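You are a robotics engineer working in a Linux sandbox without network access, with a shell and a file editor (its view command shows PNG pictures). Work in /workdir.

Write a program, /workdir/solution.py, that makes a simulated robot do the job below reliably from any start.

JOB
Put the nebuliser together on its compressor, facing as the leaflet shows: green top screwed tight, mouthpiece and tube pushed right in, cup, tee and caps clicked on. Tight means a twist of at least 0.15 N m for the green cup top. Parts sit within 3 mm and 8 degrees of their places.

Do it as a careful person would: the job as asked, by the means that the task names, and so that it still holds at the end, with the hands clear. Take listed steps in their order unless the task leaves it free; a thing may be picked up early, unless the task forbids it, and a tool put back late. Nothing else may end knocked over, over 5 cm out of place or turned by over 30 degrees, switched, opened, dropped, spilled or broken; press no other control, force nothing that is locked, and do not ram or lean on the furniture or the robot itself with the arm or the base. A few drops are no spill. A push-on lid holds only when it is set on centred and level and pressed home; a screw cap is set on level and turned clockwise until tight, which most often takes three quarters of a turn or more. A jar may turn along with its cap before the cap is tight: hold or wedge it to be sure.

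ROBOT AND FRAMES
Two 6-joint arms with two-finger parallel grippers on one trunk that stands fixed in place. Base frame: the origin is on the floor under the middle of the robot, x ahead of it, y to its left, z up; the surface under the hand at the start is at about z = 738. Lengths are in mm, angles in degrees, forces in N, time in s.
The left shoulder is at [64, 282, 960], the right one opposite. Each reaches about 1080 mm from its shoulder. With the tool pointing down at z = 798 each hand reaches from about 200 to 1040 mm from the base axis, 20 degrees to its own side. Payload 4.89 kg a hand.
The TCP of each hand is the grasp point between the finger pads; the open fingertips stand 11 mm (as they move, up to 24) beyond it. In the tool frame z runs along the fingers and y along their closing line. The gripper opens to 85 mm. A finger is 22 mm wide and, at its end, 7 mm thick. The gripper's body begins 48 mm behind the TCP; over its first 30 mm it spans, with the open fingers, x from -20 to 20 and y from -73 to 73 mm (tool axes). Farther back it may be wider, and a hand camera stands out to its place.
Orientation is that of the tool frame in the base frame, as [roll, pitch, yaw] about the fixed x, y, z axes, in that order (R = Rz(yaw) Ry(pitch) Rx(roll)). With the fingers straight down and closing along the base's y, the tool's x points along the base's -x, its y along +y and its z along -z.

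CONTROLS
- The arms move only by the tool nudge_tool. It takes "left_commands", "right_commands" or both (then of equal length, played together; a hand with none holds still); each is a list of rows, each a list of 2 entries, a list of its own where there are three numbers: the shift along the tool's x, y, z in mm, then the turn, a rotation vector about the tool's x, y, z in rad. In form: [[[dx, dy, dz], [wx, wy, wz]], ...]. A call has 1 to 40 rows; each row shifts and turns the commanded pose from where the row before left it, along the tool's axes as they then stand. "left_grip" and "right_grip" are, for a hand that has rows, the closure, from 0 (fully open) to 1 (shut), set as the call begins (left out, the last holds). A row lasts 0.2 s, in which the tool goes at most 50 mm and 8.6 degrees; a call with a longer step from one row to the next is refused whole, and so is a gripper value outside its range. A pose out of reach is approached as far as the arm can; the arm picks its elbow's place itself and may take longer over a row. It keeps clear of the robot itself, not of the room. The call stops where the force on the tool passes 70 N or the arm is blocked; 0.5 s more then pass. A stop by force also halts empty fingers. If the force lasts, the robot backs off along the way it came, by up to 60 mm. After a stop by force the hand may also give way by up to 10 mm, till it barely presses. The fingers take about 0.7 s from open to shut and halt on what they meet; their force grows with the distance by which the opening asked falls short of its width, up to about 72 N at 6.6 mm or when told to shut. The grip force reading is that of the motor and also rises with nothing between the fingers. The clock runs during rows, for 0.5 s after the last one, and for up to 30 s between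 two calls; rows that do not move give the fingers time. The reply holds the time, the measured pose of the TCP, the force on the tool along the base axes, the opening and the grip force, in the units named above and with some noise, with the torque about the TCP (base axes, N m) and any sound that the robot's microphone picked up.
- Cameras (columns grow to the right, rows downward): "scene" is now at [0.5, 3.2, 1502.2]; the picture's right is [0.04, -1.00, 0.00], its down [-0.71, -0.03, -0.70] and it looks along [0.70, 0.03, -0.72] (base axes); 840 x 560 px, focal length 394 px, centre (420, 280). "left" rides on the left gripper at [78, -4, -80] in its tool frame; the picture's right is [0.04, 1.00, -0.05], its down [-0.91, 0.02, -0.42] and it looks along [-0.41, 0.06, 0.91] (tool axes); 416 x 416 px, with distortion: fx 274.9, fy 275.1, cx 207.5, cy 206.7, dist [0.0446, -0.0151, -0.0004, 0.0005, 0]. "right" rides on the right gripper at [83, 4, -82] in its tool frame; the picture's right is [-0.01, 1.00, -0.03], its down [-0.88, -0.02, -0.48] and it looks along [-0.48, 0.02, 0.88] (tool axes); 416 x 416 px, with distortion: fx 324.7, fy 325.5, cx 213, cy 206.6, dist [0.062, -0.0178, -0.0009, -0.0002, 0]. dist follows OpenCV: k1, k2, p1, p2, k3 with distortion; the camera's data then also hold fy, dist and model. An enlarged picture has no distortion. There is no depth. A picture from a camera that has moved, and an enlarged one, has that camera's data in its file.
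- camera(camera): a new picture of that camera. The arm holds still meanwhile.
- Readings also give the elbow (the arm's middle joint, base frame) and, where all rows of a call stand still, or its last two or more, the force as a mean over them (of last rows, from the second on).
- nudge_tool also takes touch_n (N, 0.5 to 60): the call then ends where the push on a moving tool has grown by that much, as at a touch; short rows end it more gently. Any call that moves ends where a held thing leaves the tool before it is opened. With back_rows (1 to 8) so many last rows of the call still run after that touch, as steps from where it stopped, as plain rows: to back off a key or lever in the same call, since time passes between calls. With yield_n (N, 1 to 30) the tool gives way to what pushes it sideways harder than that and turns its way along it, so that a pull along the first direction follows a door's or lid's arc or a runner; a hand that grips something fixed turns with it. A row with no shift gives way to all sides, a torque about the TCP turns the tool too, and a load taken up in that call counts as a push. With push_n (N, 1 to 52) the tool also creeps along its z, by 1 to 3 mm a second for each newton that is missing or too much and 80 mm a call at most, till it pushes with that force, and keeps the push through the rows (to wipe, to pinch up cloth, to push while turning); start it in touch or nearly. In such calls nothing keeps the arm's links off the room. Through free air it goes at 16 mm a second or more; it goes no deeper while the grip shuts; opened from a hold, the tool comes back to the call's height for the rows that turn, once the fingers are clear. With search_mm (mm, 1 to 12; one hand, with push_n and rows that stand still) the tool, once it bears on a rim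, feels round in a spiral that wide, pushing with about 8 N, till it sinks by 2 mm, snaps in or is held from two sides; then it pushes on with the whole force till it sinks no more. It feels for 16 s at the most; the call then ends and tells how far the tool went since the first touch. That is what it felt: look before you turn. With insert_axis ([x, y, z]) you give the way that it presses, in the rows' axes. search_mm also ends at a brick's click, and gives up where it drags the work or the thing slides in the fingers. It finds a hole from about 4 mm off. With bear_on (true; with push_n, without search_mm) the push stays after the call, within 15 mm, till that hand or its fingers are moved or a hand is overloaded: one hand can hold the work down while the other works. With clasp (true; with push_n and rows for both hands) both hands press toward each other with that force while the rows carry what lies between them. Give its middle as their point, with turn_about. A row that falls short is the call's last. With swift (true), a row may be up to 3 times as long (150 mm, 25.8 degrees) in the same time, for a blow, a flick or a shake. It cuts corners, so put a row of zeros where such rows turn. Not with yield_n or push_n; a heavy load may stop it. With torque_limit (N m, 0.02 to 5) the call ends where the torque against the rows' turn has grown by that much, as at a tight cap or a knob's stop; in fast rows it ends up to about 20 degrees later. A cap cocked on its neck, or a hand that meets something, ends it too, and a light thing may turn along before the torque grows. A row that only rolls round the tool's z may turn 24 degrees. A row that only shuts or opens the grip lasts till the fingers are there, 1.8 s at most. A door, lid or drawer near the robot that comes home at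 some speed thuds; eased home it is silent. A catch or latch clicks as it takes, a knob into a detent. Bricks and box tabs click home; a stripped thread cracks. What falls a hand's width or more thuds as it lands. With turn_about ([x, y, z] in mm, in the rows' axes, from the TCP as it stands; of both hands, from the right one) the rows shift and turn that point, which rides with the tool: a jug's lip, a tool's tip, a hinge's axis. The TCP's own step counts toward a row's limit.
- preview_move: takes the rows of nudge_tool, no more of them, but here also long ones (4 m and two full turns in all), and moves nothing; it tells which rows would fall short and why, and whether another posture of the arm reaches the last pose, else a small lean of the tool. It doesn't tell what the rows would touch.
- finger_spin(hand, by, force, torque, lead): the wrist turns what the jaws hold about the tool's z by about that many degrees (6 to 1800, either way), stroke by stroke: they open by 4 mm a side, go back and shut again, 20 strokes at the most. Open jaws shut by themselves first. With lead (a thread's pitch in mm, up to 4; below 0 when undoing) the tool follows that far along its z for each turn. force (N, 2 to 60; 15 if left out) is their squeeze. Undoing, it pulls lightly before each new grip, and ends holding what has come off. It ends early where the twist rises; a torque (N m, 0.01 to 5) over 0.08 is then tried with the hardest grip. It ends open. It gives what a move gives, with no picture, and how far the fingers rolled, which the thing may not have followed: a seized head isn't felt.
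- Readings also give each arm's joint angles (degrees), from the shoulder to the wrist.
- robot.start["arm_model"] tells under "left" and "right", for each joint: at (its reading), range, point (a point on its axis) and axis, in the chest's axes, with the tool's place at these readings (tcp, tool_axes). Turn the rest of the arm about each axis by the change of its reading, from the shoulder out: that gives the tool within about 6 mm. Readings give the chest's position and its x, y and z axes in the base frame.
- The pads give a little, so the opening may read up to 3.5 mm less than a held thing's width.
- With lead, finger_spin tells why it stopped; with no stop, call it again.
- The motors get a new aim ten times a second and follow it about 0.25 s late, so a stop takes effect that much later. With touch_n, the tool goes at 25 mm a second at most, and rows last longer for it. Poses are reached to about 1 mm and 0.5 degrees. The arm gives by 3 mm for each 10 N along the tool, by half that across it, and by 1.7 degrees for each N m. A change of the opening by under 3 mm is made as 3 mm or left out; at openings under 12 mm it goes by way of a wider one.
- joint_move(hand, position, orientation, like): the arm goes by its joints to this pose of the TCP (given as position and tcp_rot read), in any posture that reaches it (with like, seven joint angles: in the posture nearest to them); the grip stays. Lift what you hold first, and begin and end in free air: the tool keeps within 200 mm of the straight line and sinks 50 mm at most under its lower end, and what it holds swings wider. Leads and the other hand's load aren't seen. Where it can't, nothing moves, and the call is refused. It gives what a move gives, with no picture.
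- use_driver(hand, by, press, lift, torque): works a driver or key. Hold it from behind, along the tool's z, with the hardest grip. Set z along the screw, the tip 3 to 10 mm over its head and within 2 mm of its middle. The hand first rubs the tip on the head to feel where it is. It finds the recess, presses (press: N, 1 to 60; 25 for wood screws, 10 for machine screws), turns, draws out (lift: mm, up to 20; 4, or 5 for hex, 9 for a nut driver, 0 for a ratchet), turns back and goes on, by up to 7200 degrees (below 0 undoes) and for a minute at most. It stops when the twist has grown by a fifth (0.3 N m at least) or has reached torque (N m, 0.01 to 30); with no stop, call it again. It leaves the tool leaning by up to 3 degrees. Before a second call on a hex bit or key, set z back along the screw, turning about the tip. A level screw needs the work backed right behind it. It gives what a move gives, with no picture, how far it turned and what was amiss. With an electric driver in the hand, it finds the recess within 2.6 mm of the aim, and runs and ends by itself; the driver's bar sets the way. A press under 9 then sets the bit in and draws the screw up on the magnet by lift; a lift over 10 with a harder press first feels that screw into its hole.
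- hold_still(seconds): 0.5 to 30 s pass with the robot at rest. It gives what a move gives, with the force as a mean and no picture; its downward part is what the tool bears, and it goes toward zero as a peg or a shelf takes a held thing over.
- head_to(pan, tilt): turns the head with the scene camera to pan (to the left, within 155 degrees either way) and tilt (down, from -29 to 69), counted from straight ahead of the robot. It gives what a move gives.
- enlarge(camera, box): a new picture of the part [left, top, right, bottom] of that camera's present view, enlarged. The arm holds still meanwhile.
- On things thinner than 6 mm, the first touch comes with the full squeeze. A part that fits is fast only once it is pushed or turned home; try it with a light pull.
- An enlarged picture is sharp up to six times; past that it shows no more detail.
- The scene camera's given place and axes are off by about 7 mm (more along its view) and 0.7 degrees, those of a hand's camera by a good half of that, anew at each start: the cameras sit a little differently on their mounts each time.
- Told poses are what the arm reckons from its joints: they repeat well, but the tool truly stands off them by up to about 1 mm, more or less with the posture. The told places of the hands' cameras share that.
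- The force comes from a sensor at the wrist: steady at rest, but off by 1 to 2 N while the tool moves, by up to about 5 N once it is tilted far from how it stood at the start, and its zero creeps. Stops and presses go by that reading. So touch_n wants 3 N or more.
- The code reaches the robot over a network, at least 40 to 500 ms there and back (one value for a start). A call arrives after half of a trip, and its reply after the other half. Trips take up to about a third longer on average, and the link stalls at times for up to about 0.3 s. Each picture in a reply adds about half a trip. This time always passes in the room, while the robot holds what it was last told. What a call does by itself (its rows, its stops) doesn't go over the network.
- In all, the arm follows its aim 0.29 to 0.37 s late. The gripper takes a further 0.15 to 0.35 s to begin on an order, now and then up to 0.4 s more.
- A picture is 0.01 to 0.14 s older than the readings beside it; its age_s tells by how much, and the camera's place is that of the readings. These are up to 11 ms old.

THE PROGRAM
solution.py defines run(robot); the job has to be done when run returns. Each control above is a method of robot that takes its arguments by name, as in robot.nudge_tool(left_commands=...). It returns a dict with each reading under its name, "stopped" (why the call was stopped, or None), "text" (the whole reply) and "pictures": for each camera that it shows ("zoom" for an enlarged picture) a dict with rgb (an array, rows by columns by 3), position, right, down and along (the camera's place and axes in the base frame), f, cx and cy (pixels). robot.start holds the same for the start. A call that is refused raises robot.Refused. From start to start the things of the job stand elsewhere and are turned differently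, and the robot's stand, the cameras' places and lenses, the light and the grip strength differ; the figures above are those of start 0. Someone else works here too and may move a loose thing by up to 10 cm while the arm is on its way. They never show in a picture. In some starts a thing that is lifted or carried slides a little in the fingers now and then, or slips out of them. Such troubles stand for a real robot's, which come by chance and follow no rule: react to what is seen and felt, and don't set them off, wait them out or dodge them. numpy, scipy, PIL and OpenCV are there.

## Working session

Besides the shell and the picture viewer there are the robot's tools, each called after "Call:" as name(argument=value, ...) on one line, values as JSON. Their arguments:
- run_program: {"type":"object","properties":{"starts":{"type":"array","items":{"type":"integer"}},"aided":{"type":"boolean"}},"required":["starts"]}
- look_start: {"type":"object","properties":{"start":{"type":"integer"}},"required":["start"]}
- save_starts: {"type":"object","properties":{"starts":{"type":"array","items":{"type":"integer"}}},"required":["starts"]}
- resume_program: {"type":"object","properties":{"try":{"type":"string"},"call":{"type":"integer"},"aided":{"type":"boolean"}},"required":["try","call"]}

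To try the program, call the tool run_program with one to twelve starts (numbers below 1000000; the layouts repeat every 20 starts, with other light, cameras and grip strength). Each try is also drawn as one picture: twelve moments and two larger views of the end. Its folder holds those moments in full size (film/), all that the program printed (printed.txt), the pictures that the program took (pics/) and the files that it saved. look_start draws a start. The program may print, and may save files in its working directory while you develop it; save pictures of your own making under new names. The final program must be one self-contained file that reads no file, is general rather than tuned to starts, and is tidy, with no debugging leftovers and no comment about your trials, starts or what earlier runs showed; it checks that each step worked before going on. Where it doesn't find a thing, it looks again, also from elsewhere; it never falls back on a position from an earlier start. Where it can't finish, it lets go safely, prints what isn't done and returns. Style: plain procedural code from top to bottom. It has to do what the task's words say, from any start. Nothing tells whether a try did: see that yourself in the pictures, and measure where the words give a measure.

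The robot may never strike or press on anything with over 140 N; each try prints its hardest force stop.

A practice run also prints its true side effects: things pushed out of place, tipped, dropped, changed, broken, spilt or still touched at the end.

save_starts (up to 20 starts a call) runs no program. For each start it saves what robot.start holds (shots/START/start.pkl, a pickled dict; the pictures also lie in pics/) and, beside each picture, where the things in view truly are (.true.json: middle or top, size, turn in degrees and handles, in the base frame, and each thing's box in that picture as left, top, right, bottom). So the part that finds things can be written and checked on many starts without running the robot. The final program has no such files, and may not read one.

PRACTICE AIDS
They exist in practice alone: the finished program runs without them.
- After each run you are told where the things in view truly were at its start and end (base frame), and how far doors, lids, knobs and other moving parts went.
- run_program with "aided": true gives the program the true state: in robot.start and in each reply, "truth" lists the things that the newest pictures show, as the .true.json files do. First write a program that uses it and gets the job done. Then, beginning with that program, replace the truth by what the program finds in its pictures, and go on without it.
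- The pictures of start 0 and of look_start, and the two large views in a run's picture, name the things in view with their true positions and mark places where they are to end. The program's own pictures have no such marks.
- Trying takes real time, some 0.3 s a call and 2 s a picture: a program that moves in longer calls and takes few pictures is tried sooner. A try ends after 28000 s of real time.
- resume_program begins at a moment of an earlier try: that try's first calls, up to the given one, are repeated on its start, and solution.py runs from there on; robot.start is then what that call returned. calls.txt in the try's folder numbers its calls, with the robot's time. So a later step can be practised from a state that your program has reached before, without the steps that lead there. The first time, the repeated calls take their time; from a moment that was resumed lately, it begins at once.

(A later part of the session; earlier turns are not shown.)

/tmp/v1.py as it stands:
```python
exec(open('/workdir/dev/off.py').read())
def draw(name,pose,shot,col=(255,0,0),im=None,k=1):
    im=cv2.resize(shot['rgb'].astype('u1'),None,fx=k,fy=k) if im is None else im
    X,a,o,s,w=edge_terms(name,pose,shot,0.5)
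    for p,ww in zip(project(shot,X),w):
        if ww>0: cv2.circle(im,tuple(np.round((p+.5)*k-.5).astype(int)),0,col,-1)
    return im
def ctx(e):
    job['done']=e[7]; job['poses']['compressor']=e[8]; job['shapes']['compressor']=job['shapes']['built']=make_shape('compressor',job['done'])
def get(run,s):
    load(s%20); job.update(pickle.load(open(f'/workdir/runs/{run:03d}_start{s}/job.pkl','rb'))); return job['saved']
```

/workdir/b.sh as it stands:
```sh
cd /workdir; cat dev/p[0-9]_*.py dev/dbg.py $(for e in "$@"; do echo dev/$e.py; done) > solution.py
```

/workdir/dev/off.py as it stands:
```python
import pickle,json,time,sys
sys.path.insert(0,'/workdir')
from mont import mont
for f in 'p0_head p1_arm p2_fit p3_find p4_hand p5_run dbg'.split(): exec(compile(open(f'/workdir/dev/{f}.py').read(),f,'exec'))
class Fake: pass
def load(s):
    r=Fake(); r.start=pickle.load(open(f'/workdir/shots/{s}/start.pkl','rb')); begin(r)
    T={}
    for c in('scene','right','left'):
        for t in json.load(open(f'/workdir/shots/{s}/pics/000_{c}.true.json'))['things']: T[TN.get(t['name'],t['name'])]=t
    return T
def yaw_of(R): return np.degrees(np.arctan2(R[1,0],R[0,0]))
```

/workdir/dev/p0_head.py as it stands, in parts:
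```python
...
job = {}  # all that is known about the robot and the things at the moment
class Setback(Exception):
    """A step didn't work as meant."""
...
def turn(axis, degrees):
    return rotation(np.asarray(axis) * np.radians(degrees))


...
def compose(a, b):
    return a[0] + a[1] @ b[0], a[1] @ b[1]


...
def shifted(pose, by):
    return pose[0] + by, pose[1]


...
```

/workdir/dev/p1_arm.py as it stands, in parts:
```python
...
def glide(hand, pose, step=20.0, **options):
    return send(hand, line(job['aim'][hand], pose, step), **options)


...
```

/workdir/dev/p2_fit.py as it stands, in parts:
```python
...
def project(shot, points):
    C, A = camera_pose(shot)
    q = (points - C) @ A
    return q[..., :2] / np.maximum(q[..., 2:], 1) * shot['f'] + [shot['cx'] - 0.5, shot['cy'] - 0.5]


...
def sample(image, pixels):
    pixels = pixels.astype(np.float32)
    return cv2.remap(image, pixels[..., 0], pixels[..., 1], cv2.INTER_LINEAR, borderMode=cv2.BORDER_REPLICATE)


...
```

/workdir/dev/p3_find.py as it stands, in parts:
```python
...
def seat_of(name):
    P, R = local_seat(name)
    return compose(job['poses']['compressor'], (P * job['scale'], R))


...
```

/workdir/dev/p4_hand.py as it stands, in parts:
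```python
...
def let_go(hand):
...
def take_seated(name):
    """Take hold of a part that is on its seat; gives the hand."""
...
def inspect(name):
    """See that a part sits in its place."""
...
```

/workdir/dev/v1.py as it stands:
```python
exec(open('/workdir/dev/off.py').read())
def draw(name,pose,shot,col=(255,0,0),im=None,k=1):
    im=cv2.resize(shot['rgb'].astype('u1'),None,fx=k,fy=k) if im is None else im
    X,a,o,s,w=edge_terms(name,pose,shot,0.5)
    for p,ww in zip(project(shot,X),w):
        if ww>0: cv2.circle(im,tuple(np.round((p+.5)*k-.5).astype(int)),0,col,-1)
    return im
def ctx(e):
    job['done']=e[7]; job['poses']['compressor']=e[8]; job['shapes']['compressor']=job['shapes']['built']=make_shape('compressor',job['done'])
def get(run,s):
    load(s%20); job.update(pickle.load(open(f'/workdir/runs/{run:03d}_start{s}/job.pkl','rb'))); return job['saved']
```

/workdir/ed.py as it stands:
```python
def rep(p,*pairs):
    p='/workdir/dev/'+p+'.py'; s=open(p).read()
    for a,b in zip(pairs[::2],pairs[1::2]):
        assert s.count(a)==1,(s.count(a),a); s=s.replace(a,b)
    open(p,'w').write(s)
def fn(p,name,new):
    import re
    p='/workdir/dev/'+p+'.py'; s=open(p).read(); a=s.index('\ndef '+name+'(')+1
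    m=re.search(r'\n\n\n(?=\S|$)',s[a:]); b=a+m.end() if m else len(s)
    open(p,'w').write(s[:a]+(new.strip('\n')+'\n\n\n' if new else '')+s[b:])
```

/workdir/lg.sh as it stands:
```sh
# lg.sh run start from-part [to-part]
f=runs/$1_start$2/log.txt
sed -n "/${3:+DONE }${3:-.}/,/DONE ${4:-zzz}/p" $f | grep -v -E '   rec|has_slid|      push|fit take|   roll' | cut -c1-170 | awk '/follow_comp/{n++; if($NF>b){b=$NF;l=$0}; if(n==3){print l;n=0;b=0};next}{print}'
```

```bash
cd /workdir; cat > /tmp/e.py <<'E'
exec(open('/workdir/ed.py').read())
fn('p4_hand','square_up','''
def askew(name):
    """How far a seated part is turned about its axis from facing as the leaflet shows."""
    x, y, _ = job['poses'][name][1][:, 0] @ seat_of(name)[1]
    return (np.degrees(np.arctan2(y, x)) + 90) % 180 - 90


def square_up(name):
    """Turn a seated part straight if it is askew."""
    P, off = job['poses'][name][0], askew(name)
    if abs(off) > 4:
        hand = take_seated(name)
        glide(hand, compose((P, turn(seat_of(name)[1][:, 2], -off)), shifted(job['aim'][hand], -P)), torque_limit=0.25)
        let_go(hand)
        inspect(name)
    if abs(askew(name)) > 6:
        raise Setback(f'the {name} is askew')
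''')
E
python /tmp/e.py; cat dev/p[0-9]_*.py | awk 'length>120'; sh b.sh
```

```text
(no output)
```

Call:
run_program(starts=[224,225,226,227,228,229,230,231,232,237,243,234])

```text
start 224: the program ran to its end; ended at 1303 s after 1110 calls; force stops 0; side effects: none; picture: runs/032_start224/film.png
truly, at the start (base frame, mm): nebuliser compressor middle [722.0, 4.0, 776.0], turned -169.0 degrees; felt filter middle [918.0, -216.0, 742.0], turned -155.0 degrees; blue jet baffle middle [843.0, 114.0, 754.0], turned 61.0 degrees; mouthpiece middle [747.0, -232.0, 750.0], turned -50.0 degrees; ribbed tube middle [884.0, -300.0, 745.0], turned -162.0 degrees; filter cover middle [711.0, 155.0, 744.0], turned 26.0 degrees; nebuliser cup middle [749.0, 398.0, 751.0], turned 53.0 degrees; green cup top middle [605.0, 250.0, 751.0], turned -168.0 degrees; white tee piece middle [884.0, 186.0, 746.0], turned -142.0 degrees; orange valve cap middle [746.0, 255.0, 738.0], turned 125.0 degrees; drying rack middle [787.0, -236.0, 740.0], turned -50.0 degrees
truly, at the end (base frame, mm): nebuliser compressor middle [721.0, 8.0, 776.0], turned -170.0 degrees; blue jet baffle middle [743.0, 16.0, 848.0], turned 43.0 degrees; mouthpiece middle [789.0, 25.0, 900.0], turned -169.0 degrees; ribbed tube middle [674.0, 4.0, 899.0], turned -169.0 degrees; filter cover middle [669.0, -36.0, 813.0], turned 10.0 degrees; nebuliser cup middle [744.0, 17.0, 833.0], turned -177.0 degrees; green cup top middle [744.0, 17.0, 866.0], turned -39.0 degrees; white tee piece middle [744.0, 17.0, 897.0], turned -169.0 degrees; orange valve cap middle [744.0, 17.0, 924.0], turned 109.0 degrees
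The nebuliser is put together.

start 225: the program ran to its end; ended at 1338 s after 1133 calls; force stops 0; side effects: none; picture: runs/032_start225/film.png
truly, at the start (base frame, mm): nebuliser compressor middle [699.0, 41.0, 791.0], turned -63.0 degrees; felt filter middle [753.0, 374.0, 757.0], turned 3.0 degrees; blue jet baffle middle [736.0, 329.0, 769.0], turned -168.0 degrees; mouthpiece middle [741.0, -277.0, 764.0], turned -178.0 degrees; ribbed tube middle [883.0, -206.0, 760.0], turned 47.0 degrees; filter cover middle [542.0, 103.0, 759.0], turned -111.0 degrees; nebuliser cup middle [652.0, 325.0, 766.0], turned 138.0 degrees; green cup top middle [664.0, 192.0, 765.0], turned 177.0 degrees; white tee piece middle [544.0, -15.0, 761.0], turned -9.0 degrees; orange valve cap middle [527.0, -180.0, 753.0], turned 64.0 degrees; drying rack middle [742.0, -264.0, 755.0], turned -95.0 degrees
truly, at the end (base frame, mm): nebuliser compressor middle [695.0, 40.0, 791.0], turned -73.0 degrees; felt filter middle [745.0, -6.0, 825.0], turned -55.0 degrees; blue jet baffle middle [684.0, 61.0, 862.0], turned 165.0 degrees; mouthpiece middle [672.0, 106.0, 914.0], turned -74.0 degrees; ribbed tube middle [704.0, -6.0, 914.0], turned -74.0 degrees; filter cover middle [745.0, -7.0, 827.0], turned -72.0 degrees; nebuliser cup middle [685.0, 62.0, 848.0], turned -24.0 degrees; green cup top middle [685.0, 62.0, 881.0], turned -1.0 degrees; white tee piece middle [685.0, 62.0, 912.0], turned -74.0 degrees; orange valve cap middle [685.0, 62.0, 938.0], turned 66.0 degrees
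The nebuliser is put together.

start 226: the program ran to its end; ended at 1407 s after 1163 calls; force stops 0; side effects: none; picture: runs/032_start226/film.png
truly, at the start (base frame, mm): nebuliser compressor middle [771.0, -146.0, 791.0], turned 84.0 degrees; felt filter middle [957.0, 197.0, 758.0], turned 169.0 degrees; blue jet baffle middle [661.0, -3.0, 769.0], turned 2.0 degrees; mouthpiece middle [746.0, -324.0, 765.0], turned -119.0 degrees; ribbed tube middle [809.0, -444.0, 763.0], turned -4.0 degrees; filter cover middle [568.0, -439.0, 760.0], turned -55.0 degrees; nebuliser cup middle [751.0, 38.0, 767.0], turned 180.0 degrees; green cup top middle [675.0, 248.0, 766.0], turned -43.0 degrees; white tee piece middle [836.0, 7.0, 761.0], turned 13.0 degrees; orange valve cap middle [637.0, -299.0, 754.0], turned 157.0 degrees; drying rack middle [757.0, -362.0, 756.0], turned -119.0 degrees
truly, at the end (base frame, mm): nebuliser compressor middle [772.0, -146.0, 791.0], turned 83.0 degrees; felt filter middle [746.0, -84.0, 825.0], turned 148.0 degrees; blue jet baffle middle [774.0, -170.0, 861.0], turned -6.0 degrees; mouthpiece middle [768.0, -215.0, 912.0], turned 83.0 degrees; ribbed tube middle [781.0, -101.0, 913.0], turned 83.0 degrees; filter cover middle [746.0, -84.0, 827.0], turned -96.0 degrees; nebuliser cup middle [773.0, -170.0, 847.0], turned 139.0 degrees; green cup top middle [773.0, -170.0, 879.0], turned -148.0 degrees; white tee piece middle [773.0, -170.0, 910.0], turned -97.0 degrees; orange valve cap middle [773.0, -170.0, 936.0], turned 166.0 degrees
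The nebuliser is put together.

start 227: the program ran to its end; ended at 1472 s after 1243 calls; force stops 0; side effects: none; picture: runs/032_start227/film.png
truly, at the start (base frame, mm): nebuliser compressor middle [636.0, -124.0, 794.0], turned -75.0 degrees; felt filter middle [645.0, 229.0, 757.0], turned 58.0 degrees; blue jet baffle middle [762.0, 302.0, 770.0], turned 85.0 degrees; mouthpiece middle [694.0, -348.0, 759.0], turned -70.0 degrees; ribbed tube middle [852.0, -433.0, 765.0], turned -180.0 degrees; filter cover middle [604.0, -418.0, 759.0], turned -79.0 degrees; nebuliser cup middle [652.0, 287.0, 766.0], turned -25.0 degrees; green cup top middle [644.0, 44.0, 766.0], turned 76.0 degrees; white tee piece middle [756.0, 72.0, 761.0], turned -31.0 degrees; orange valve cap middle [644.0, -260.0, 753.0], turned -73.0 degrees; drying rack middle [804.0, -398.0, 755.0], turned -38.0 degrees
truly, at the end (base frame, mm): nebuliser compressor middle [635.0, -124.0, 794.0], turned -75.0 degrees; felt filter middle [687.0, -177.0, 831.0], turned -13.0 degrees; blue jet baffle middle [624.0, -100.0, 871.0], turned 57.0 degrees; mouthpiece middle [611.0, -52.0, 927.0], turned -75.0 degrees; ribbed tube middle [644.0, -174.0, 927.0], turned -75.0 degrees; filter cover middle [688.0, -176.0, 833.0], turned -75.0 degrees; nebuliser cup middle [624.0, -100.0, 855.0], turned -24.0 degrees; green cup top middle [624.0, -100.0, 891.0], turned -177.0 degrees; white tee piece middle [624.0, -100.0, 925.0], turned 105.0 degrees; orange valve cap middle [624.0, -100.0, 953.0], turned -148.0 degrees
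tube: the tube slipped out of the fingers
The nebuliser is put together.

start 228: the program ran to its end; ended at 1469 s after 1165 calls; force stops 0; side effects: none; picture: runs/032_start228/film.png
truly, at the start (base frame, mm): nebuliser compressor middle [613.0, 59.0, 776.0], turned -106.0 degrees; felt filter middle [722.0, -305.0, 742.0], turned 88.0 degrees; blue jet baffle middle [416.0, 234.0, 754.0], turned 174.0 degrees; mouthpiece middle [518.0, -302.0, 744.0], turned 38.0 degrees; ribbed tube middle [790.0, -225.0, 745.0], turned 84.0 degrees; filter cover middle [455.0, -192.0, 744.0], turned -128.0 degrees; nebuliser cup middle [447.0, 173.0, 751.0], turned 8.0 degrees; green cup top middle [762.0, 103.0, 750.0], turned -3.0 degrees; white tee piece middle [551.0, 244.0, 746.0], turned 81.0 degrees; orange valve cap middle [781.0, 345.0, 738.0], turned 76.0 degrees; drying rack middle [678.0, -197.0, 740.0], turned -92.0 degrees
truly, at the end (base frame, mm): nebuliser compressor middle [609.0, 59.0, 776.0], turned -110.0 degrees; mouthpiece middle [628.0, 126.0, 898.0], turned -110.0 degrees; ribbed tube middle [589.0, 17.0, 897.0], turned -110.0 degrees; filter cover middle [621.0, -7.0, 812.0], turned -111.0 degrees; nebuliser cup middle [612.0, 83.0, 832.0], turned -42.0 degrees; green cup top middle [612.0, 83.0, 864.0], turned -87.0 degrees; white tee piece middle [612.0, 83.0, 895.0], turned -110.0 degrees; orange valve cap middle [612.0, 83.0, 921.0], turned 44.0 degrees
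tee: the tee slid in the fingers
The nebuliser is put together.

start 229: the program ran to its end; ended at 1191 s after 1080 calls; force stops 0; side effects: none; picture: runs/032_start229/film.png
truly, at the start (base frame, mm): nebuliser compressor middle [690.0, 18.0, 785.0], turned -23.0 degrees; felt filter middle [903.0, -115.0, 751.0], turned 179.0 degrees; blue jet baffle middle [800.0, 219.0, 763.0], turned 82.0 degrees; mouthpiece middle [629.0, -194.0, 754.0], turned 54.0 degrees; ribbed tube middle [773.0, -306.0, 758.0], turned -8.0 degrees; filter cover middle [553.0, 113.0, 753.0], turned -172.0 degrees; nebuliser cup middle [585.0, 278.0, 760.0], turned -175.0 degrees; green cup top middle [813.0, -151.0, 760.0], turned 110.0 degrees; white tee piece middle [687.0, 158.0, 755.0], turned 171.0 degrees; orange valve cap middle [656.0, 271.0, 748.0], turned -73.0 degrees; drying rack middle [700.0, -256.0, 750.0], turned -46.0 degrees
truly, at the end (base frame, mm): nebuliser compressor middle [690.0, 16.0, 785.0], turned -23.0 degrees; blue jet baffle middle [667.0, 22.0, 854.0], turned 61.0 degrees; mouthpiece middle [625.0, 39.0, 905.0], turned -23.0 degrees; ribbed tube middle [730.0, -5.0, 905.0], turned -23.0 degrees; filter cover middle [755.0, 25.0, 820.0], turned 157.0 degrees; nebuliser cup middle [666.0, 22.0, 840.0], turned 152.0 degrees; green cup top middle [666.0, 22.0, 873.0], turned 27.0 degrees; white tee piece middle [666.0, 22.0, 903.0], turned 157.0 degrees; orange valve cap middle [666.0, 22.0, 929.0], turned -91.0 degrees
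cover: the cover is not where it was
The nebuliser is put together.

start 230: the program ran to its end; ended at 1393 s after 1173 calls; force stops 0; side effects: none; picture: runs/032_start230/film.png
truly, at the start (base frame, mm): nebuliser compressor middle [680.0, -77.0, 785.0], turned -4.0 degrees; felt filter middle [522.0, -287.0, 748.0], turned -129.0 degrees; blue jet baffle middle [532.0, 102.0, 761.0], turned 121.0 degrees; mouthpiece middle [664.0, -304.0, 751.0], turned -84.0 degrees; ribbed tube middle [902.0, -173.0, 751.0], turned -107.0 degrees; filter cover middle [809.0, -152.0, 750.0], turned 145.0 degrees; nebuliser cup middle [587.0, 126.0, 758.0], turned -179.0 degrees; green cup top middle [653.0, 392.0, 757.0], turned 130.0 degrees; white tee piece middle [828.0, 108.0, 752.0], turned 159.0 degrees; orange valve cap middle [700.0, 240.0, 744.0], turned -147.0 degrees; drying rack middle [715.0, -389.0, 746.0], turned -59.0 degrees
truly, at the end (base frame, mm): nebuliser compressor middle [679.0, -78.0, 785.0], turned -5.0 degrees; blue jet baffle middle [653.0, -80.0, 863.0], turned 117.0 degrees; mouthpiece middle [603.0, -76.0, 919.0], turned -5.0 degrees; ribbed tube middle [729.0, -87.0, 919.0], turned -5.0 degrees; filter cover middle [746.0, -46.0, 825.0], turned 174.0 degrees; nebuliser cup middle [653.0, -80.0, 847.0], turned -60.0 degrees; green cup top middle [653.0, -80.0, 883.0], turned -57.0 degrees; white tee piece middle [653.0, -80.0, 917.0], turned -5.0 degrees; orange valve cap middle [653.0, -80.0, 945.0], turned -164.0 degrees
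The nebuliser is put together.

start 231: the program ran to its end; ended at 1359 s after 1081 calls; force stops 0; side effects: none; picture: runs/032_start231/film.png
truly, at the start (base frame, mm): nebuliser compressor middle [600.0, 13.0, 790.0], turned -7.0 degrees; felt filter middle [610.0, 186.0, 756.0], turned -69.0 degrees; blue jet baffle middle [720.0, 185.0, 768.0], turned -146.0 degrees; mouthpiece middle [629.0, -148.0, 759.0], turned -109.0 degrees; ribbed tube middle [888.0, -257.0, 759.0], turned -111.0 degrees; filter cover middle [722.0, -115.0, 758.0], turned -93.0 degrees; nebuliser cup middle [564.0, 378.0, 765.0], turned -165.0 degrees; green cup top middle [504.0, -157.0, 765.0], turned -4.0 degrees; white tee piece middle [812.0, 176.0, 760.0], turned -127.0 degrees; orange valve cap middle [738.0, 232.0, 753.0], turned -156.0 degrees; drying rack middle [742.0, -244.0, 754.0], turned -109.0 degrees
truly, at the end (base frame, mm): nebuliser compressor middle [599.0, 13.0, 790.0], turned -10.0 degrees; felt filter middle [662.0, 36.0, 824.0], turned -78.0 degrees; blue jet baffle middle [575.0, 13.0, 860.0], turned -170.0 degrees; mouthpiece middle [531.0, 20.0, 911.0], turned -10.0 degrees; ribbed tube middle [644.0, 2.0, 912.0], turned -9.0 degrees; filter cover middle [662.0, 36.0, 826.0], turned -9.0 degrees; nebuliser cup middle [575.0, 13.0, 846.0], turned 129.0 degrees; green cup top middle [575.0, 13.0, 879.0], turned 130.0 degrees; white tee piece middle [575.0, 13.0, 909.0], turned 170.0 degrees; orange valve cap middle [575.0, 13.0, 935.0], turned -180.0 degrees
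The nebuliser is put together.

start 232: the program ran to its end; ended at 1684 s after 1207 calls; force stops 0; side effects: none; picture: runs/032_start232/film.png
truly, at the start (base frame, mm): nebuliser compressor middle [693.0, -54.0, 790.0], turned -90.0 degrees; felt filter middle [894.0, -49.0, 752.0], turned -169.0 degrees; blue jet baffle middle [595.0, 83.0, 765.0], turned -54.0 degrees; mouthpiece middle [666.0, -333.0, 760.0], turned -81.0 degrees; ribbed tube middle [776.0, -242.0, 759.0], turned 36.0 degrees; filter cover middle [843.0, -171.0, 755.0], turned -80.0 degrees; nebuliser cup middle [711.0, 217.0, 762.0], turned -178.0 degrees; green cup top middle [513.0, -19.0, 762.0], turned -24.0 degrees; white tee piece middle [847.0, 180.0, 757.0], turned -5.0 degrees; orange valve cap middle [665.0, 114.0, 748.0], turned 157.0 degrees; drying rack middle [683.0, -281.0, 750.0], turned -57.0 degrees
truly, at the end (base frame, mm): nebuliser compressor middle [693.0, -55.0, 790.0], turned -90.0 degrees; blue jet baffle middle [689.0, -29.0, 866.0], turned -53.0 degrees; mouthpiece middle [689.0, 21.0, 922.0], turned -90.0 degrees; ribbed tube middle [689.0, -105.0, 922.0], turned -90.0 degrees; filter cover middle [729.0, -118.0, 829.0], turned -90.0 degrees; nebuliser cup middle [689.0, -29.0, 851.0], turned 141.0 degrees; green cup top middle [689.0, -29.0, 886.0], turned 52.0 degrees; white tee piece middle [689.0, -29.0, 920.0], turned -90.0 degrees; orange valve cap middle [689.0, -29.0, 948.0], turned 158.0 degrees
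mouthpiece: the mouthpiece is not right home
The nebuliser is put together.

start 237: the program ran to its end; ended at 1428 s after 1178 calls; force stops 0; side effects: none; picture: runs/032_start237/film.png
truly, at the start (base frame, mm): nebuliser compressor middle [685.0, 6.0, 794.0], turned 124.0 degrees; felt filter middle [857.0, 83.0, 759.0], turned 54.0 degrees; blue jet baffle middle [845.0, 133.0, 771.0], turned 112.0 degrees; mouthpiece middle [834.0, -58.0, 761.0], turned 83.0 degrees; ribbed tube middle [912.0, -176.0, 762.0], turned 51.0 degrees; filter cover middle [492.0, -2.0, 761.0], turned -145.0 degrees; nebuliser cup middle [710.0, 444.0, 768.0], turned 177.0 degrees; green cup top middle [566.0, 153.0, 768.0], turned 45.0 degrees; white tee piece middle [655.0, 226.0, 763.0], turned 65.0 degrees; orange valve cap middle [754.0, 258.0, 755.0], turned -163.0 degrees; drying rack middle [774.0, -216.0, 757.0], turned -81.0 degrees
truly, at the end (base frame, mm): nebuliser compressor middle [685.0, 8.0, 794.0], turned 118.0 degrees; felt filter middle [625.0, 45.0, 830.0], turned 36.0 degrees; mouthpiece middle [722.0, -53.0, 921.0], turned 118.0 degrees; ribbed tube middle [666.0, 53.0, 921.0], turned 118.0 degrees; filter cover middle [626.0, 46.0, 832.0], turned -64.0 degrees; nebuliser cup middle [700.0, -11.0, 853.0], turned 146.0 degrees; green cup top middle [700.0, -11.0, 887.0], turned 118.0 degrees; white tee piece middle [700.0, -11.0, 919.0], turned 118.0 degrees; orange valve cap middle [700.0, -11.0, 946.0], turned 164.0 degrees
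The nebuliser is put together.

start 243: the program ran to its end; ended at 1257 s after 1090 calls; force stops 0; side effects: none; picture: runs/032_start243/film.png
truly, at the start (base frame, mm): nebuliser compressor middle [709.0, 54.0, 792.0], turned 107.0 degrees; felt filter middle [762.0, 352.0, 755.0], turned 63.0 degrees; blue jet baffle middle [483.0, 100.0, 768.0], turned -85.0 degrees; mouthpiece middle [704.0, -115.0, 759.0], turned -136.0 degrees; ribbed tube middle [878.0, -236.0, 758.0], turned 106.0 degrees; filter cover middle [670.0, 412.0, 757.0], turned -89.0 degrees; nebuliser cup middle [435.0, 212.0, 765.0], turned 16.0 degrees; green cup top middle [686.0, 279.0, 764.0], turned 96.0 degrees; white tee piece middle [797.0, 293.0, 759.0], turned -102.0 degrees; orange valve cap middle [559.0, 122.0, 751.0], turned 7.0 degrees; drying rack middle [685.0, -220.0, 753.0], turned -57.0 degrees
truly, at the end (base frame, mm): nebuliser compressor middle [711.0, 55.0, 792.0], turned 107.0 degrees; felt filter middle [656.0, 105.0, 829.0], turned 35.0 degrees; mouthpiece middle [738.0, -16.0, 924.0], turned 107.0 degrees; ribbed tube middle [700.0, 105.0, 924.0], turned 107.0 degrees; filter cover middle [657.0, 105.0, 831.0], turned -73.0 degrees; nebuliser cup middle [723.0, 32.0, 853.0], turned -7.0 degrees; green cup top middle [723.0, 32.0, 889.0], turned -56.0 degrees; white tee piece middle [723.0, 32.0, 922.0], turned -73.0 degrees; orange valve cap middle [723.0, 32.0, 951.0], turned 10.0 degrees
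The nebuliser is put together.

start 234: the program ran to its end; ended at 1443 s after 1039 calls; force stops 0; side effects: none; picture: runs/032_start234/film.png
truly, at the start (base frame, mm): nebuliser compressor middle [615.0, 40.0, 788.0], turned -80.0 degrees; felt filter middle [768.0, -40.0, 751.0], turned -88.0 degrees; blue jet baffle middle [420.0, 209.0, 764.0], turned 165.0 degrees; mouthpiece middle [690.0, -113.0, 759.0], turned 5.0 degrees; ribbed tube middle [827.0, -249.0, 754.0], turned 50.0 degrees; filter cover middle [550.0, -143.0, 753.0], turned 2.0 degrees; nebuliser cup middle [721.0, 168.0, 761.0], turned -93.0 degrees; green cup top middle [535.0, 418.0, 761.0], turned 57.0 degrees; white tee piece middle [701.0, 279.0, 756.0], turned -129.0 degrees; orange valve cap middle [622.0, 215.0, 747.0], turned -89.0 degrees; drying rack middle [710.0, -162.0, 749.0], turned -57.0 degrees
truly, at the end (base frame, mm): nebuliser compressor middle [614.0, 40.0, 788.0], turned -80.0 degrees; mouthpiece middle [598.0, 112.0, 919.0], turned -81.0 degrees; ribbed tube middle [618.0, -10.0, 918.0], turned -81.0 degrees; filter cover middle [660.0, -16.0, 826.0], turned -80.0 degrees; nebuliser cup middle [606.0, 64.0, 848.0], turned -18.0 degrees; green cup top middle [606.0, 64.0, 883.0], turned 91.0 degrees; white tee piece middle [606.0, 64.0, 916.0], turned -81.0 degrees; orange valve cap middle [606.0, 64.0, 944.0], turned -109.0 degrees
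The nebuliser is put together.
```

```bash
cd /workdir; cp solution.py /tmp/sol032.py; mkdir -p keep; cat dev/p[0-9]_*.py > keep/src032.py
for d in runs/032_*; do echo "== $d: snaps $(grep -c 'heard: snap' $d/log.txt) pops $(grep -c 'pop' $d/log.txt) thud $(grep -c thud $d/log.txt) | mp $(grep 'fit inspect mouthpiece' $d/log.txt | awk 'NR%3==1{printf "%s ", $0}' | grep -o '\[[^]]*\] ax \[[^]]*\] yaw [-0-9.]*' | tr '\n' ';') | last $(grep ' roll ' $d/log.txt | tail -1 | cut -c1-20)"; done; cat runs/032_*/log.txt | grep '   !' | sed 's/[0-9.]\+/N/g' | sort | uniq -c | sort -rn | cut -c1-220 | head -20
```

```text
== runs/032_start224: snaps 4 pops 0 thud 0 | mp [-0.   0.1 -0.1] ax [0.1 0.7] yaw 0.1; | last     roll 1 T 0.51 z 
== runs/032_start225: snaps 4 pops 0 thud 0 | mp [ 0.1 -0.   0.1] ax [-0.5 -0.2] yaw -1.0; | last     roll 1 T 0.31 z 
== runs/032_start226: snaps 4 pops 0 thud 0 | mp [0.1 0.4 0.7] ax [ 0.1 -1.3] yaw -2.1; | last     roll 1 T 0.53 z 
== runs/032_start227: snaps 4 pops 0 thud 1 | mp [-0.2  0.1  0.2] ax [0.3 0.3] yaw 3.0; | last     roll 1 T 0.50 z 
== runs/032_start228: snaps 4 pops 0 thud 0 | mp [-0.1 -0.5  0.5] ax [0.2 1.5] yaw -5.2;[-0.2 -0.5  0.6] ax [0.4 1.5] yaw -0.4; | last     roll 1 T 0.47 z 
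== runs/032_start229: snaps 4 pops 0 thud 0 | mp [-0.2  0.1  0.3] ax [ 0.1 -0.2] yaw 4.1; | last     roll 1 T 0.52 z 
== runs/032_start230: snaps 4 pops 0 thud 0 | mp [-0.1  0.2  0.2] ax [0.2 0.3] yaw -1.5; | last     roll 1 T 0.60 z 
== runs/032_start231: snaps 4 pops 0 thud 0 | mp [-0.  -0.1  0.1] ax [0.3 0.3] yaw -2.8; | last     roll 1 T 0.47 z 
== runs/032_start232: snaps 4 pops 0 thud 0 | mp [0.1 0.5 5.9] ax [ 0.1 -0.7] yaw 0.5;[0.  0.  0.2] ax [0.3 0.3] yaw 0.5; | last     roll 1 T 0.79 z 
== runs/032_start234: snaps 4 pops 0 thud 0 | mp [ 0.   0.1 -0.1] ax [-0.3 -0.2] yaw 0.8; | last     roll 1 T 0.64 z 
== runs/032_start237: snaps 4 pops 0 thud 0 | mp [-0.  -0.3  0.3] ax [0.1 0.5] yaw -0.2; | last     roll 1 T 0.38 z 
== runs/032_start243: snaps 4 pops 0 thud 0 | mp [0.1 0.3 0.7] ax [-0.2 -0.6] yaw 2.0; | last     roll 1 T 0.78 z 
     48    ! N heard: snap
     28    ! N stopped in row N (left hand): the held thing left the tool; the commanded pose is now the measured one
      7    ! N stopped in row N (right hand): the held thing left the tool; the commanded pose is now the measured one
      6    ! N stopped in row N (left hand): the torque grew by the amount asked; the commanded pose is now the measured one
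      5    ! N stopped in row N (right hand): the torque grew by the amount asked; the commanded pose is now the measured one
      1    ! N the right tool went since the first touch: [N, -N, -N] | stopped in row N (right hand): it sank and bears again, or is held from two sides; the commanded pose is now the measured one
      1    ! N the left tool went since the first touch: [N, N, -N] | stopped in row N (left hand): it sank and bears again, or is held from two sides; the commanded pose is now the measured one
      1    ! N the left tool went since the first touch: [N, -N, N]
      1    ! N the left tool went since the first touch: [-N, N, N] | stopped in row N (left hand): it sank and bears again, or is held from two sides; the commanded pose is now the measured one
      1    ! N left hand out of reach, approached as far as the arm can: row N (row N: the arm would meet the robot's body; short by N mm and N degrees)
      1    ! N heard: thud | stopped in row N (right hand): the held thing left the tool; the commanded pose is now the measured one
```

```bash
cd /workdir; sh lg.sh 032 232 cap mouthpiece; sh lg.sh 032 227 mouthpiece | head -30
```

```text
DONE cap 837 1171.0 
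  plan 840 mouthpiece seat left lean 19>15 tip [-1.2 -4.5 24.7] room 8.0
  grip mouthpiece 0.2 63.5
   fit follow_compressor compressor d [-0.4 -0.1  0. ] [0.  0.  0.1] 0.71 
OFF right 8 [ 2.38 -3.27  0.22] [ 0.1  -0.28 -0.61] [0.8, 27.3, 0.0, 93.3, 121.7, 45.0, -88.9] 
  grip tee -0.4 63.9
  brace right [-0.71  0.01 -0.71] [ 0.5 -0.4  0.6]
  adv 909 22 short 4.1 F 25.0 aside 0.7
  adv 912 28 short 4.5 F 29.9 aside 1.7
  adv 919 52 short 3.2 F 52.9 aside 4.2
   fit follow_compressor compressor d [ 0.5 -1.3  0. ] [0.  0.  0.1] 0.65 
   fit inspect mouthpiece d [-1.2  5.8 -0.3] [ 0.6  0.7 -0.2] 0.74 [0.1 0.5 5.9] ax [ 0.1 -0.7] yaw 0.5
   fit inspect mouthpiece d [-0.3  1.6 -0.5] [ 0.6  0.7 -0.2] 0.74 [0.1 0.5 5.9] ax [ 0.1 -0.7] yaw 0.5
   fit inspect mouthpiece d [ 0.3  1.8 -2.5] [2.4 1.2 0.3] 0.71 [0.9 2.3 5.9] ax [-0.6 -2.4] yaw 0.7
mouthpiece: the mouthpiece is not right home
  plan 975 mouthpiece seat left lean 1>1 tip [ 0.  -7.5 40.2] room 8.0
  grip mouthpiece 0.6 63.5
  grip tee -0.6 62.7
  brace right [-0.87  0.17 -0.47] [ 0.5 -0.3 -0.1]
  adv 1013 22 short -0.2 F 25.3 aside 3.6
  adv 1015 28 short -0.0 F 28.8 aside 2.6
  adv 1026 52 short -1.1 F 54.4 aside 2.2
   fit follow_compressor compressor d [ 0.7 -0.3  0. ] [-0.   0.  -0.3] 0.71 
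   fit inspect mouthpiece d [-0.   0.2 -0. ] [-0.3 -0.3 -0.3] 0.74 [0.  0.  0.2] ax [0.3 0.3] yaw 0.5
   fit inspect mouthpiece d [ 0.   0.1 -0. ] [-0.3 -0.3 -0.3] 0.74 [0.  0.  0.2] ax [0.3 0.3] yaw 0.5
   fit inspect mouthpiece d [ 1.5  0.4 -1.4] [ 0.6  0.3 -0.2] 0.77 [1.1 2.6 0.1] ax [-0.5 -1.8] yaw 0.9
DONE mouthpiece 1070 1486.5 
DONE mouthpiece 1074 1273.7 
  plan 1077 tube seat right lean 0>2 tip [ 0.2 -7.5 48.2] room 8.0
  grip tube -0.0 79.4
   ! 1095 heard: thud | stopped in row 9 (right hand): the held thing left the tool; the commanded pose is now the measured one
tube: the tube slipped out of the fingers
  plan 1118 tube seat right lean 0>1 tip [ 0.1 -7.5 57.1] room 8.0
  grip tube 0.6 78.5
   fit follow_compressor compressor d [ 0.2  0.1 -0. ] [0.  0.  0.2] 0.75 
  grip tee -0.0 80.1
  brace left [ 0.87 -0.01 -0.49] [-0.1  0.   2.5]
  adv 1190 22 short -0.0 F 22.2 aside 2.9
  adv 1192 28 short -0.0 F 28.2 aside 3.5
   fit follow_compressor compressor d [-0.9 -0.2  0. ] [0. 0. 0.] 0.73 
   fit inspect tube d [ 0.1 -0.2 -0.2] [-0.9  0.5  0.2] 0.77 [0.1 0.2 0.2] ax [-0.  -0.1] yaw -0.8
   fit inspect tube d [-0.3  0.2 -0.1] [-0.9  0.5  0.2] 0.77 [0.1 0.2 0.2] ax [-0.  -0.2] yaw -0.8
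   fit inspect tube d [-1.  -0.7  0. ] [-1.   0.4  0.2] 0.77 [-0.   0.5  0.2] ax [ 0.  -0.3] yaw -0.8
DONE tube 1221 1436.1 
   fit follow_compressor compressor d [-0.5  0.1  0. ] [-0.   0.  -0.2] 0.72 
  grip tee -0.3 71.3
OFF right 14 [-5.2   4.8   0.29] [-0.2  0.  -1.3] [-6.6, -23.1, 0.0, 104.7, 81.7, 90.2, -5.4] 
The nebuliser is put together.
```

View /workdir/runs/032_start227/film.png

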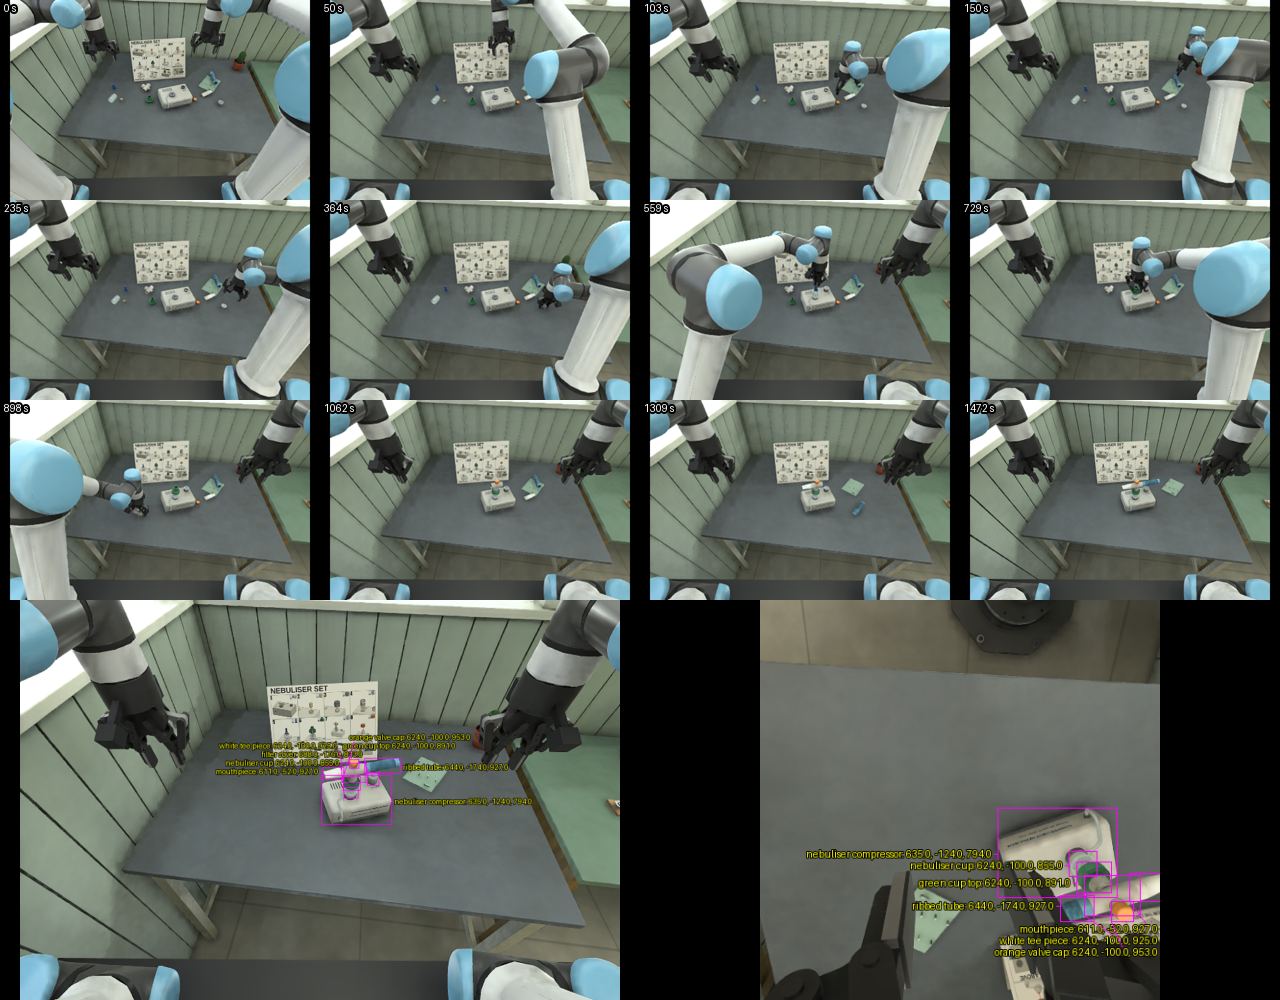

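```bash
cd /workdir; grep -n -B6 -A4 "out of reach" runs/032_*/log.txt | cut -c1-230; grep -B2 -A1 "left the tool" runs/032_start224/log.txt | cut -c1-150; grep -c "left the tool" runs/032_*/log.txt
```

```text
runs/032_start232/log.txt-97-  grip cup 0.1 31.8
runs/032_start232/log.txt-98-   fit take cup d [-0.3  0.2 -0.1] [ 0.   0.3 -0. ] 0.82 
runs/032_start232/log.txt-99-   fit has_slid cup d [0.  0.1 0.1] [ 0.   0.1 -0.1] 0.78 
runs/032_start232/log.txt-100-   fit has_slid cup d [0.1 0.1 0.1] [ 0.  -0.  -0.2] 0.79 
runs/032_start232/log.txt-101-   fit has_slid cup d [0.  0.  0.2] [ 0.   0.1 -0. ] 0.79 
runs/032_start232/log.txt-102-  adv 373 2.5 short 0.4 F 2.7 aside 0.4
runs/032_start232/log.txt:103:   ! 376 left hand out of reach, approached as far as the arm can: row 5 (row 5: the arm would meet the robot's body; short by 6.0 mm and 0.0 degrees)
runs/032_start232/log.txt-104-OFF left 10 [ 4.8  -2.22 -2.81] [-0.32  0.02  0.06] [11.2, 16.4, 0.0, 120.5, 136.9, 89.7, -64.4] 
runs/032_start232/log.txt-105-   rec cup left 2 [520. 200. 742.] -> [519.7 199.7 767.1] (0, -3) 0.81 col 0.72 0.4s
runs/032_start232/log.txt-106-  plan 391 cup seat left lean 0>0 tip [-0.   0.  19.2] room 8.0
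runs/032_start232/log.txt-107-   fit take cup d [0.1 0.1 0. ] [-0.  -0.   0.5] 0.82 
   ! 311 heard: snap
  adv 311 57 short -0.4 F 10.2 aside 2.7
   ! 314 stopped in row 3 (left hand): the held thing left the tool; the commanded pose is now the measured one
   fit follow_compressor compressor d [-0.2  0.   0. ] [-0.   0.   0.1] 0.71 
--
   ! 486 heard: snap
  adv 486 57 short 0.4 F 42.2 aside 4.8
   ! 488 stopped in row 2 (left hand): the held thing left the tool; the commanded pose is now the measured one
   fit follow_compressor compressor d [0.2 0.2 0. ] [-0.   0.  -0.1] 0.67 
--
   ! 781 heard: snap
  adv 781 57 short 0.5 F 15.4 aside 2.3
   ! 785 stopped in row 2 (left hand): the held thing left the tool; the commanded pose is now the measured one
   fit follow_compressor compressor d [0.3 0.2 0. ] [ 0. -0.  0.] 0.69 
--
   ! 861 heard: snap
  adv 861 57 short -1.1 F 41.2 aside 3.3
   ! 866 stopped in row 3 (left hand): the held thing left the tool; the commanded pose is now the measured one
   fit follow_compressor compressor d [0.  0.4 0. ] [ 0. -0. -0.] 0.69 
runs/032_start224/log.txt:4
runs/032_start225/log.txt:3
runs/032_start226/log.txt:3
runs/032_start227/log.txt:2
runs/032_start228/log.txt:4
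runs/032_start229/log.txt:3
runs/032_start230/log.txt:2
runs/032_start231/log.txt:2
runs/032_start232/log.txt:5
runs/032_start234/log.txt:3
runs/032_start237/log.txt:3
runs/032_start243/log.txt:2
```

```bash
cd /workdir; cat > /tmp/v33.py <<'E'
exec(open('/workdir/dev/v1.py').read())
ims=[]
for run,st in [(26,s) for s in range(200,212)]+[(28,s) for s in range(212,220)]:
    S=get(run,st)
    sc=[e[1] for e in S if e[0]=='scene'][1]
    m,A,h,_=job['room']['leaflet']
    u=np.linspace(215,-215,430); v=np.linspace(40,-170,210)
    X=m+u[None,:,None]*A[:,1]+v[:,None,None]*A[:,2]
    im=sample(sc['rgb'],project(sc,X))
    im=np.clip(im*(230/np.percentile(im,90)),0,255).astype('u1')
    cv2.putText(im,str(st),(2,14),0,.5,(255,0,0),1); ims.append(im)
cv2.imwrite('/tmp/v33.png',np.vstack([np.hstack(ims[i:i+4]) for i in range(0,20,4)])[...,::-1])
E
python /tmp/v33.py
```

```text
Traceback (most recent call last):
  File "/tmp/v33.py", line 5, in <module>
    sc=[e[1] for e in S if e[0]=='scene'][1]
       ~~~~~~~~~~~~~~~~~~~~~~~~~~~~~~~~~~^^^
IndexError: list index out of range
```

View /tmp/v33.png

```text
The path /tmp/v33.png does not exist. Please provide a valid path.
```

```bash
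cd /workdir; sed -i "s/=='scene'\]\[1\]/=='scene'][0]/" /tmp/v33.py; python /tmp/v33.py
```

```text
(no output)
```

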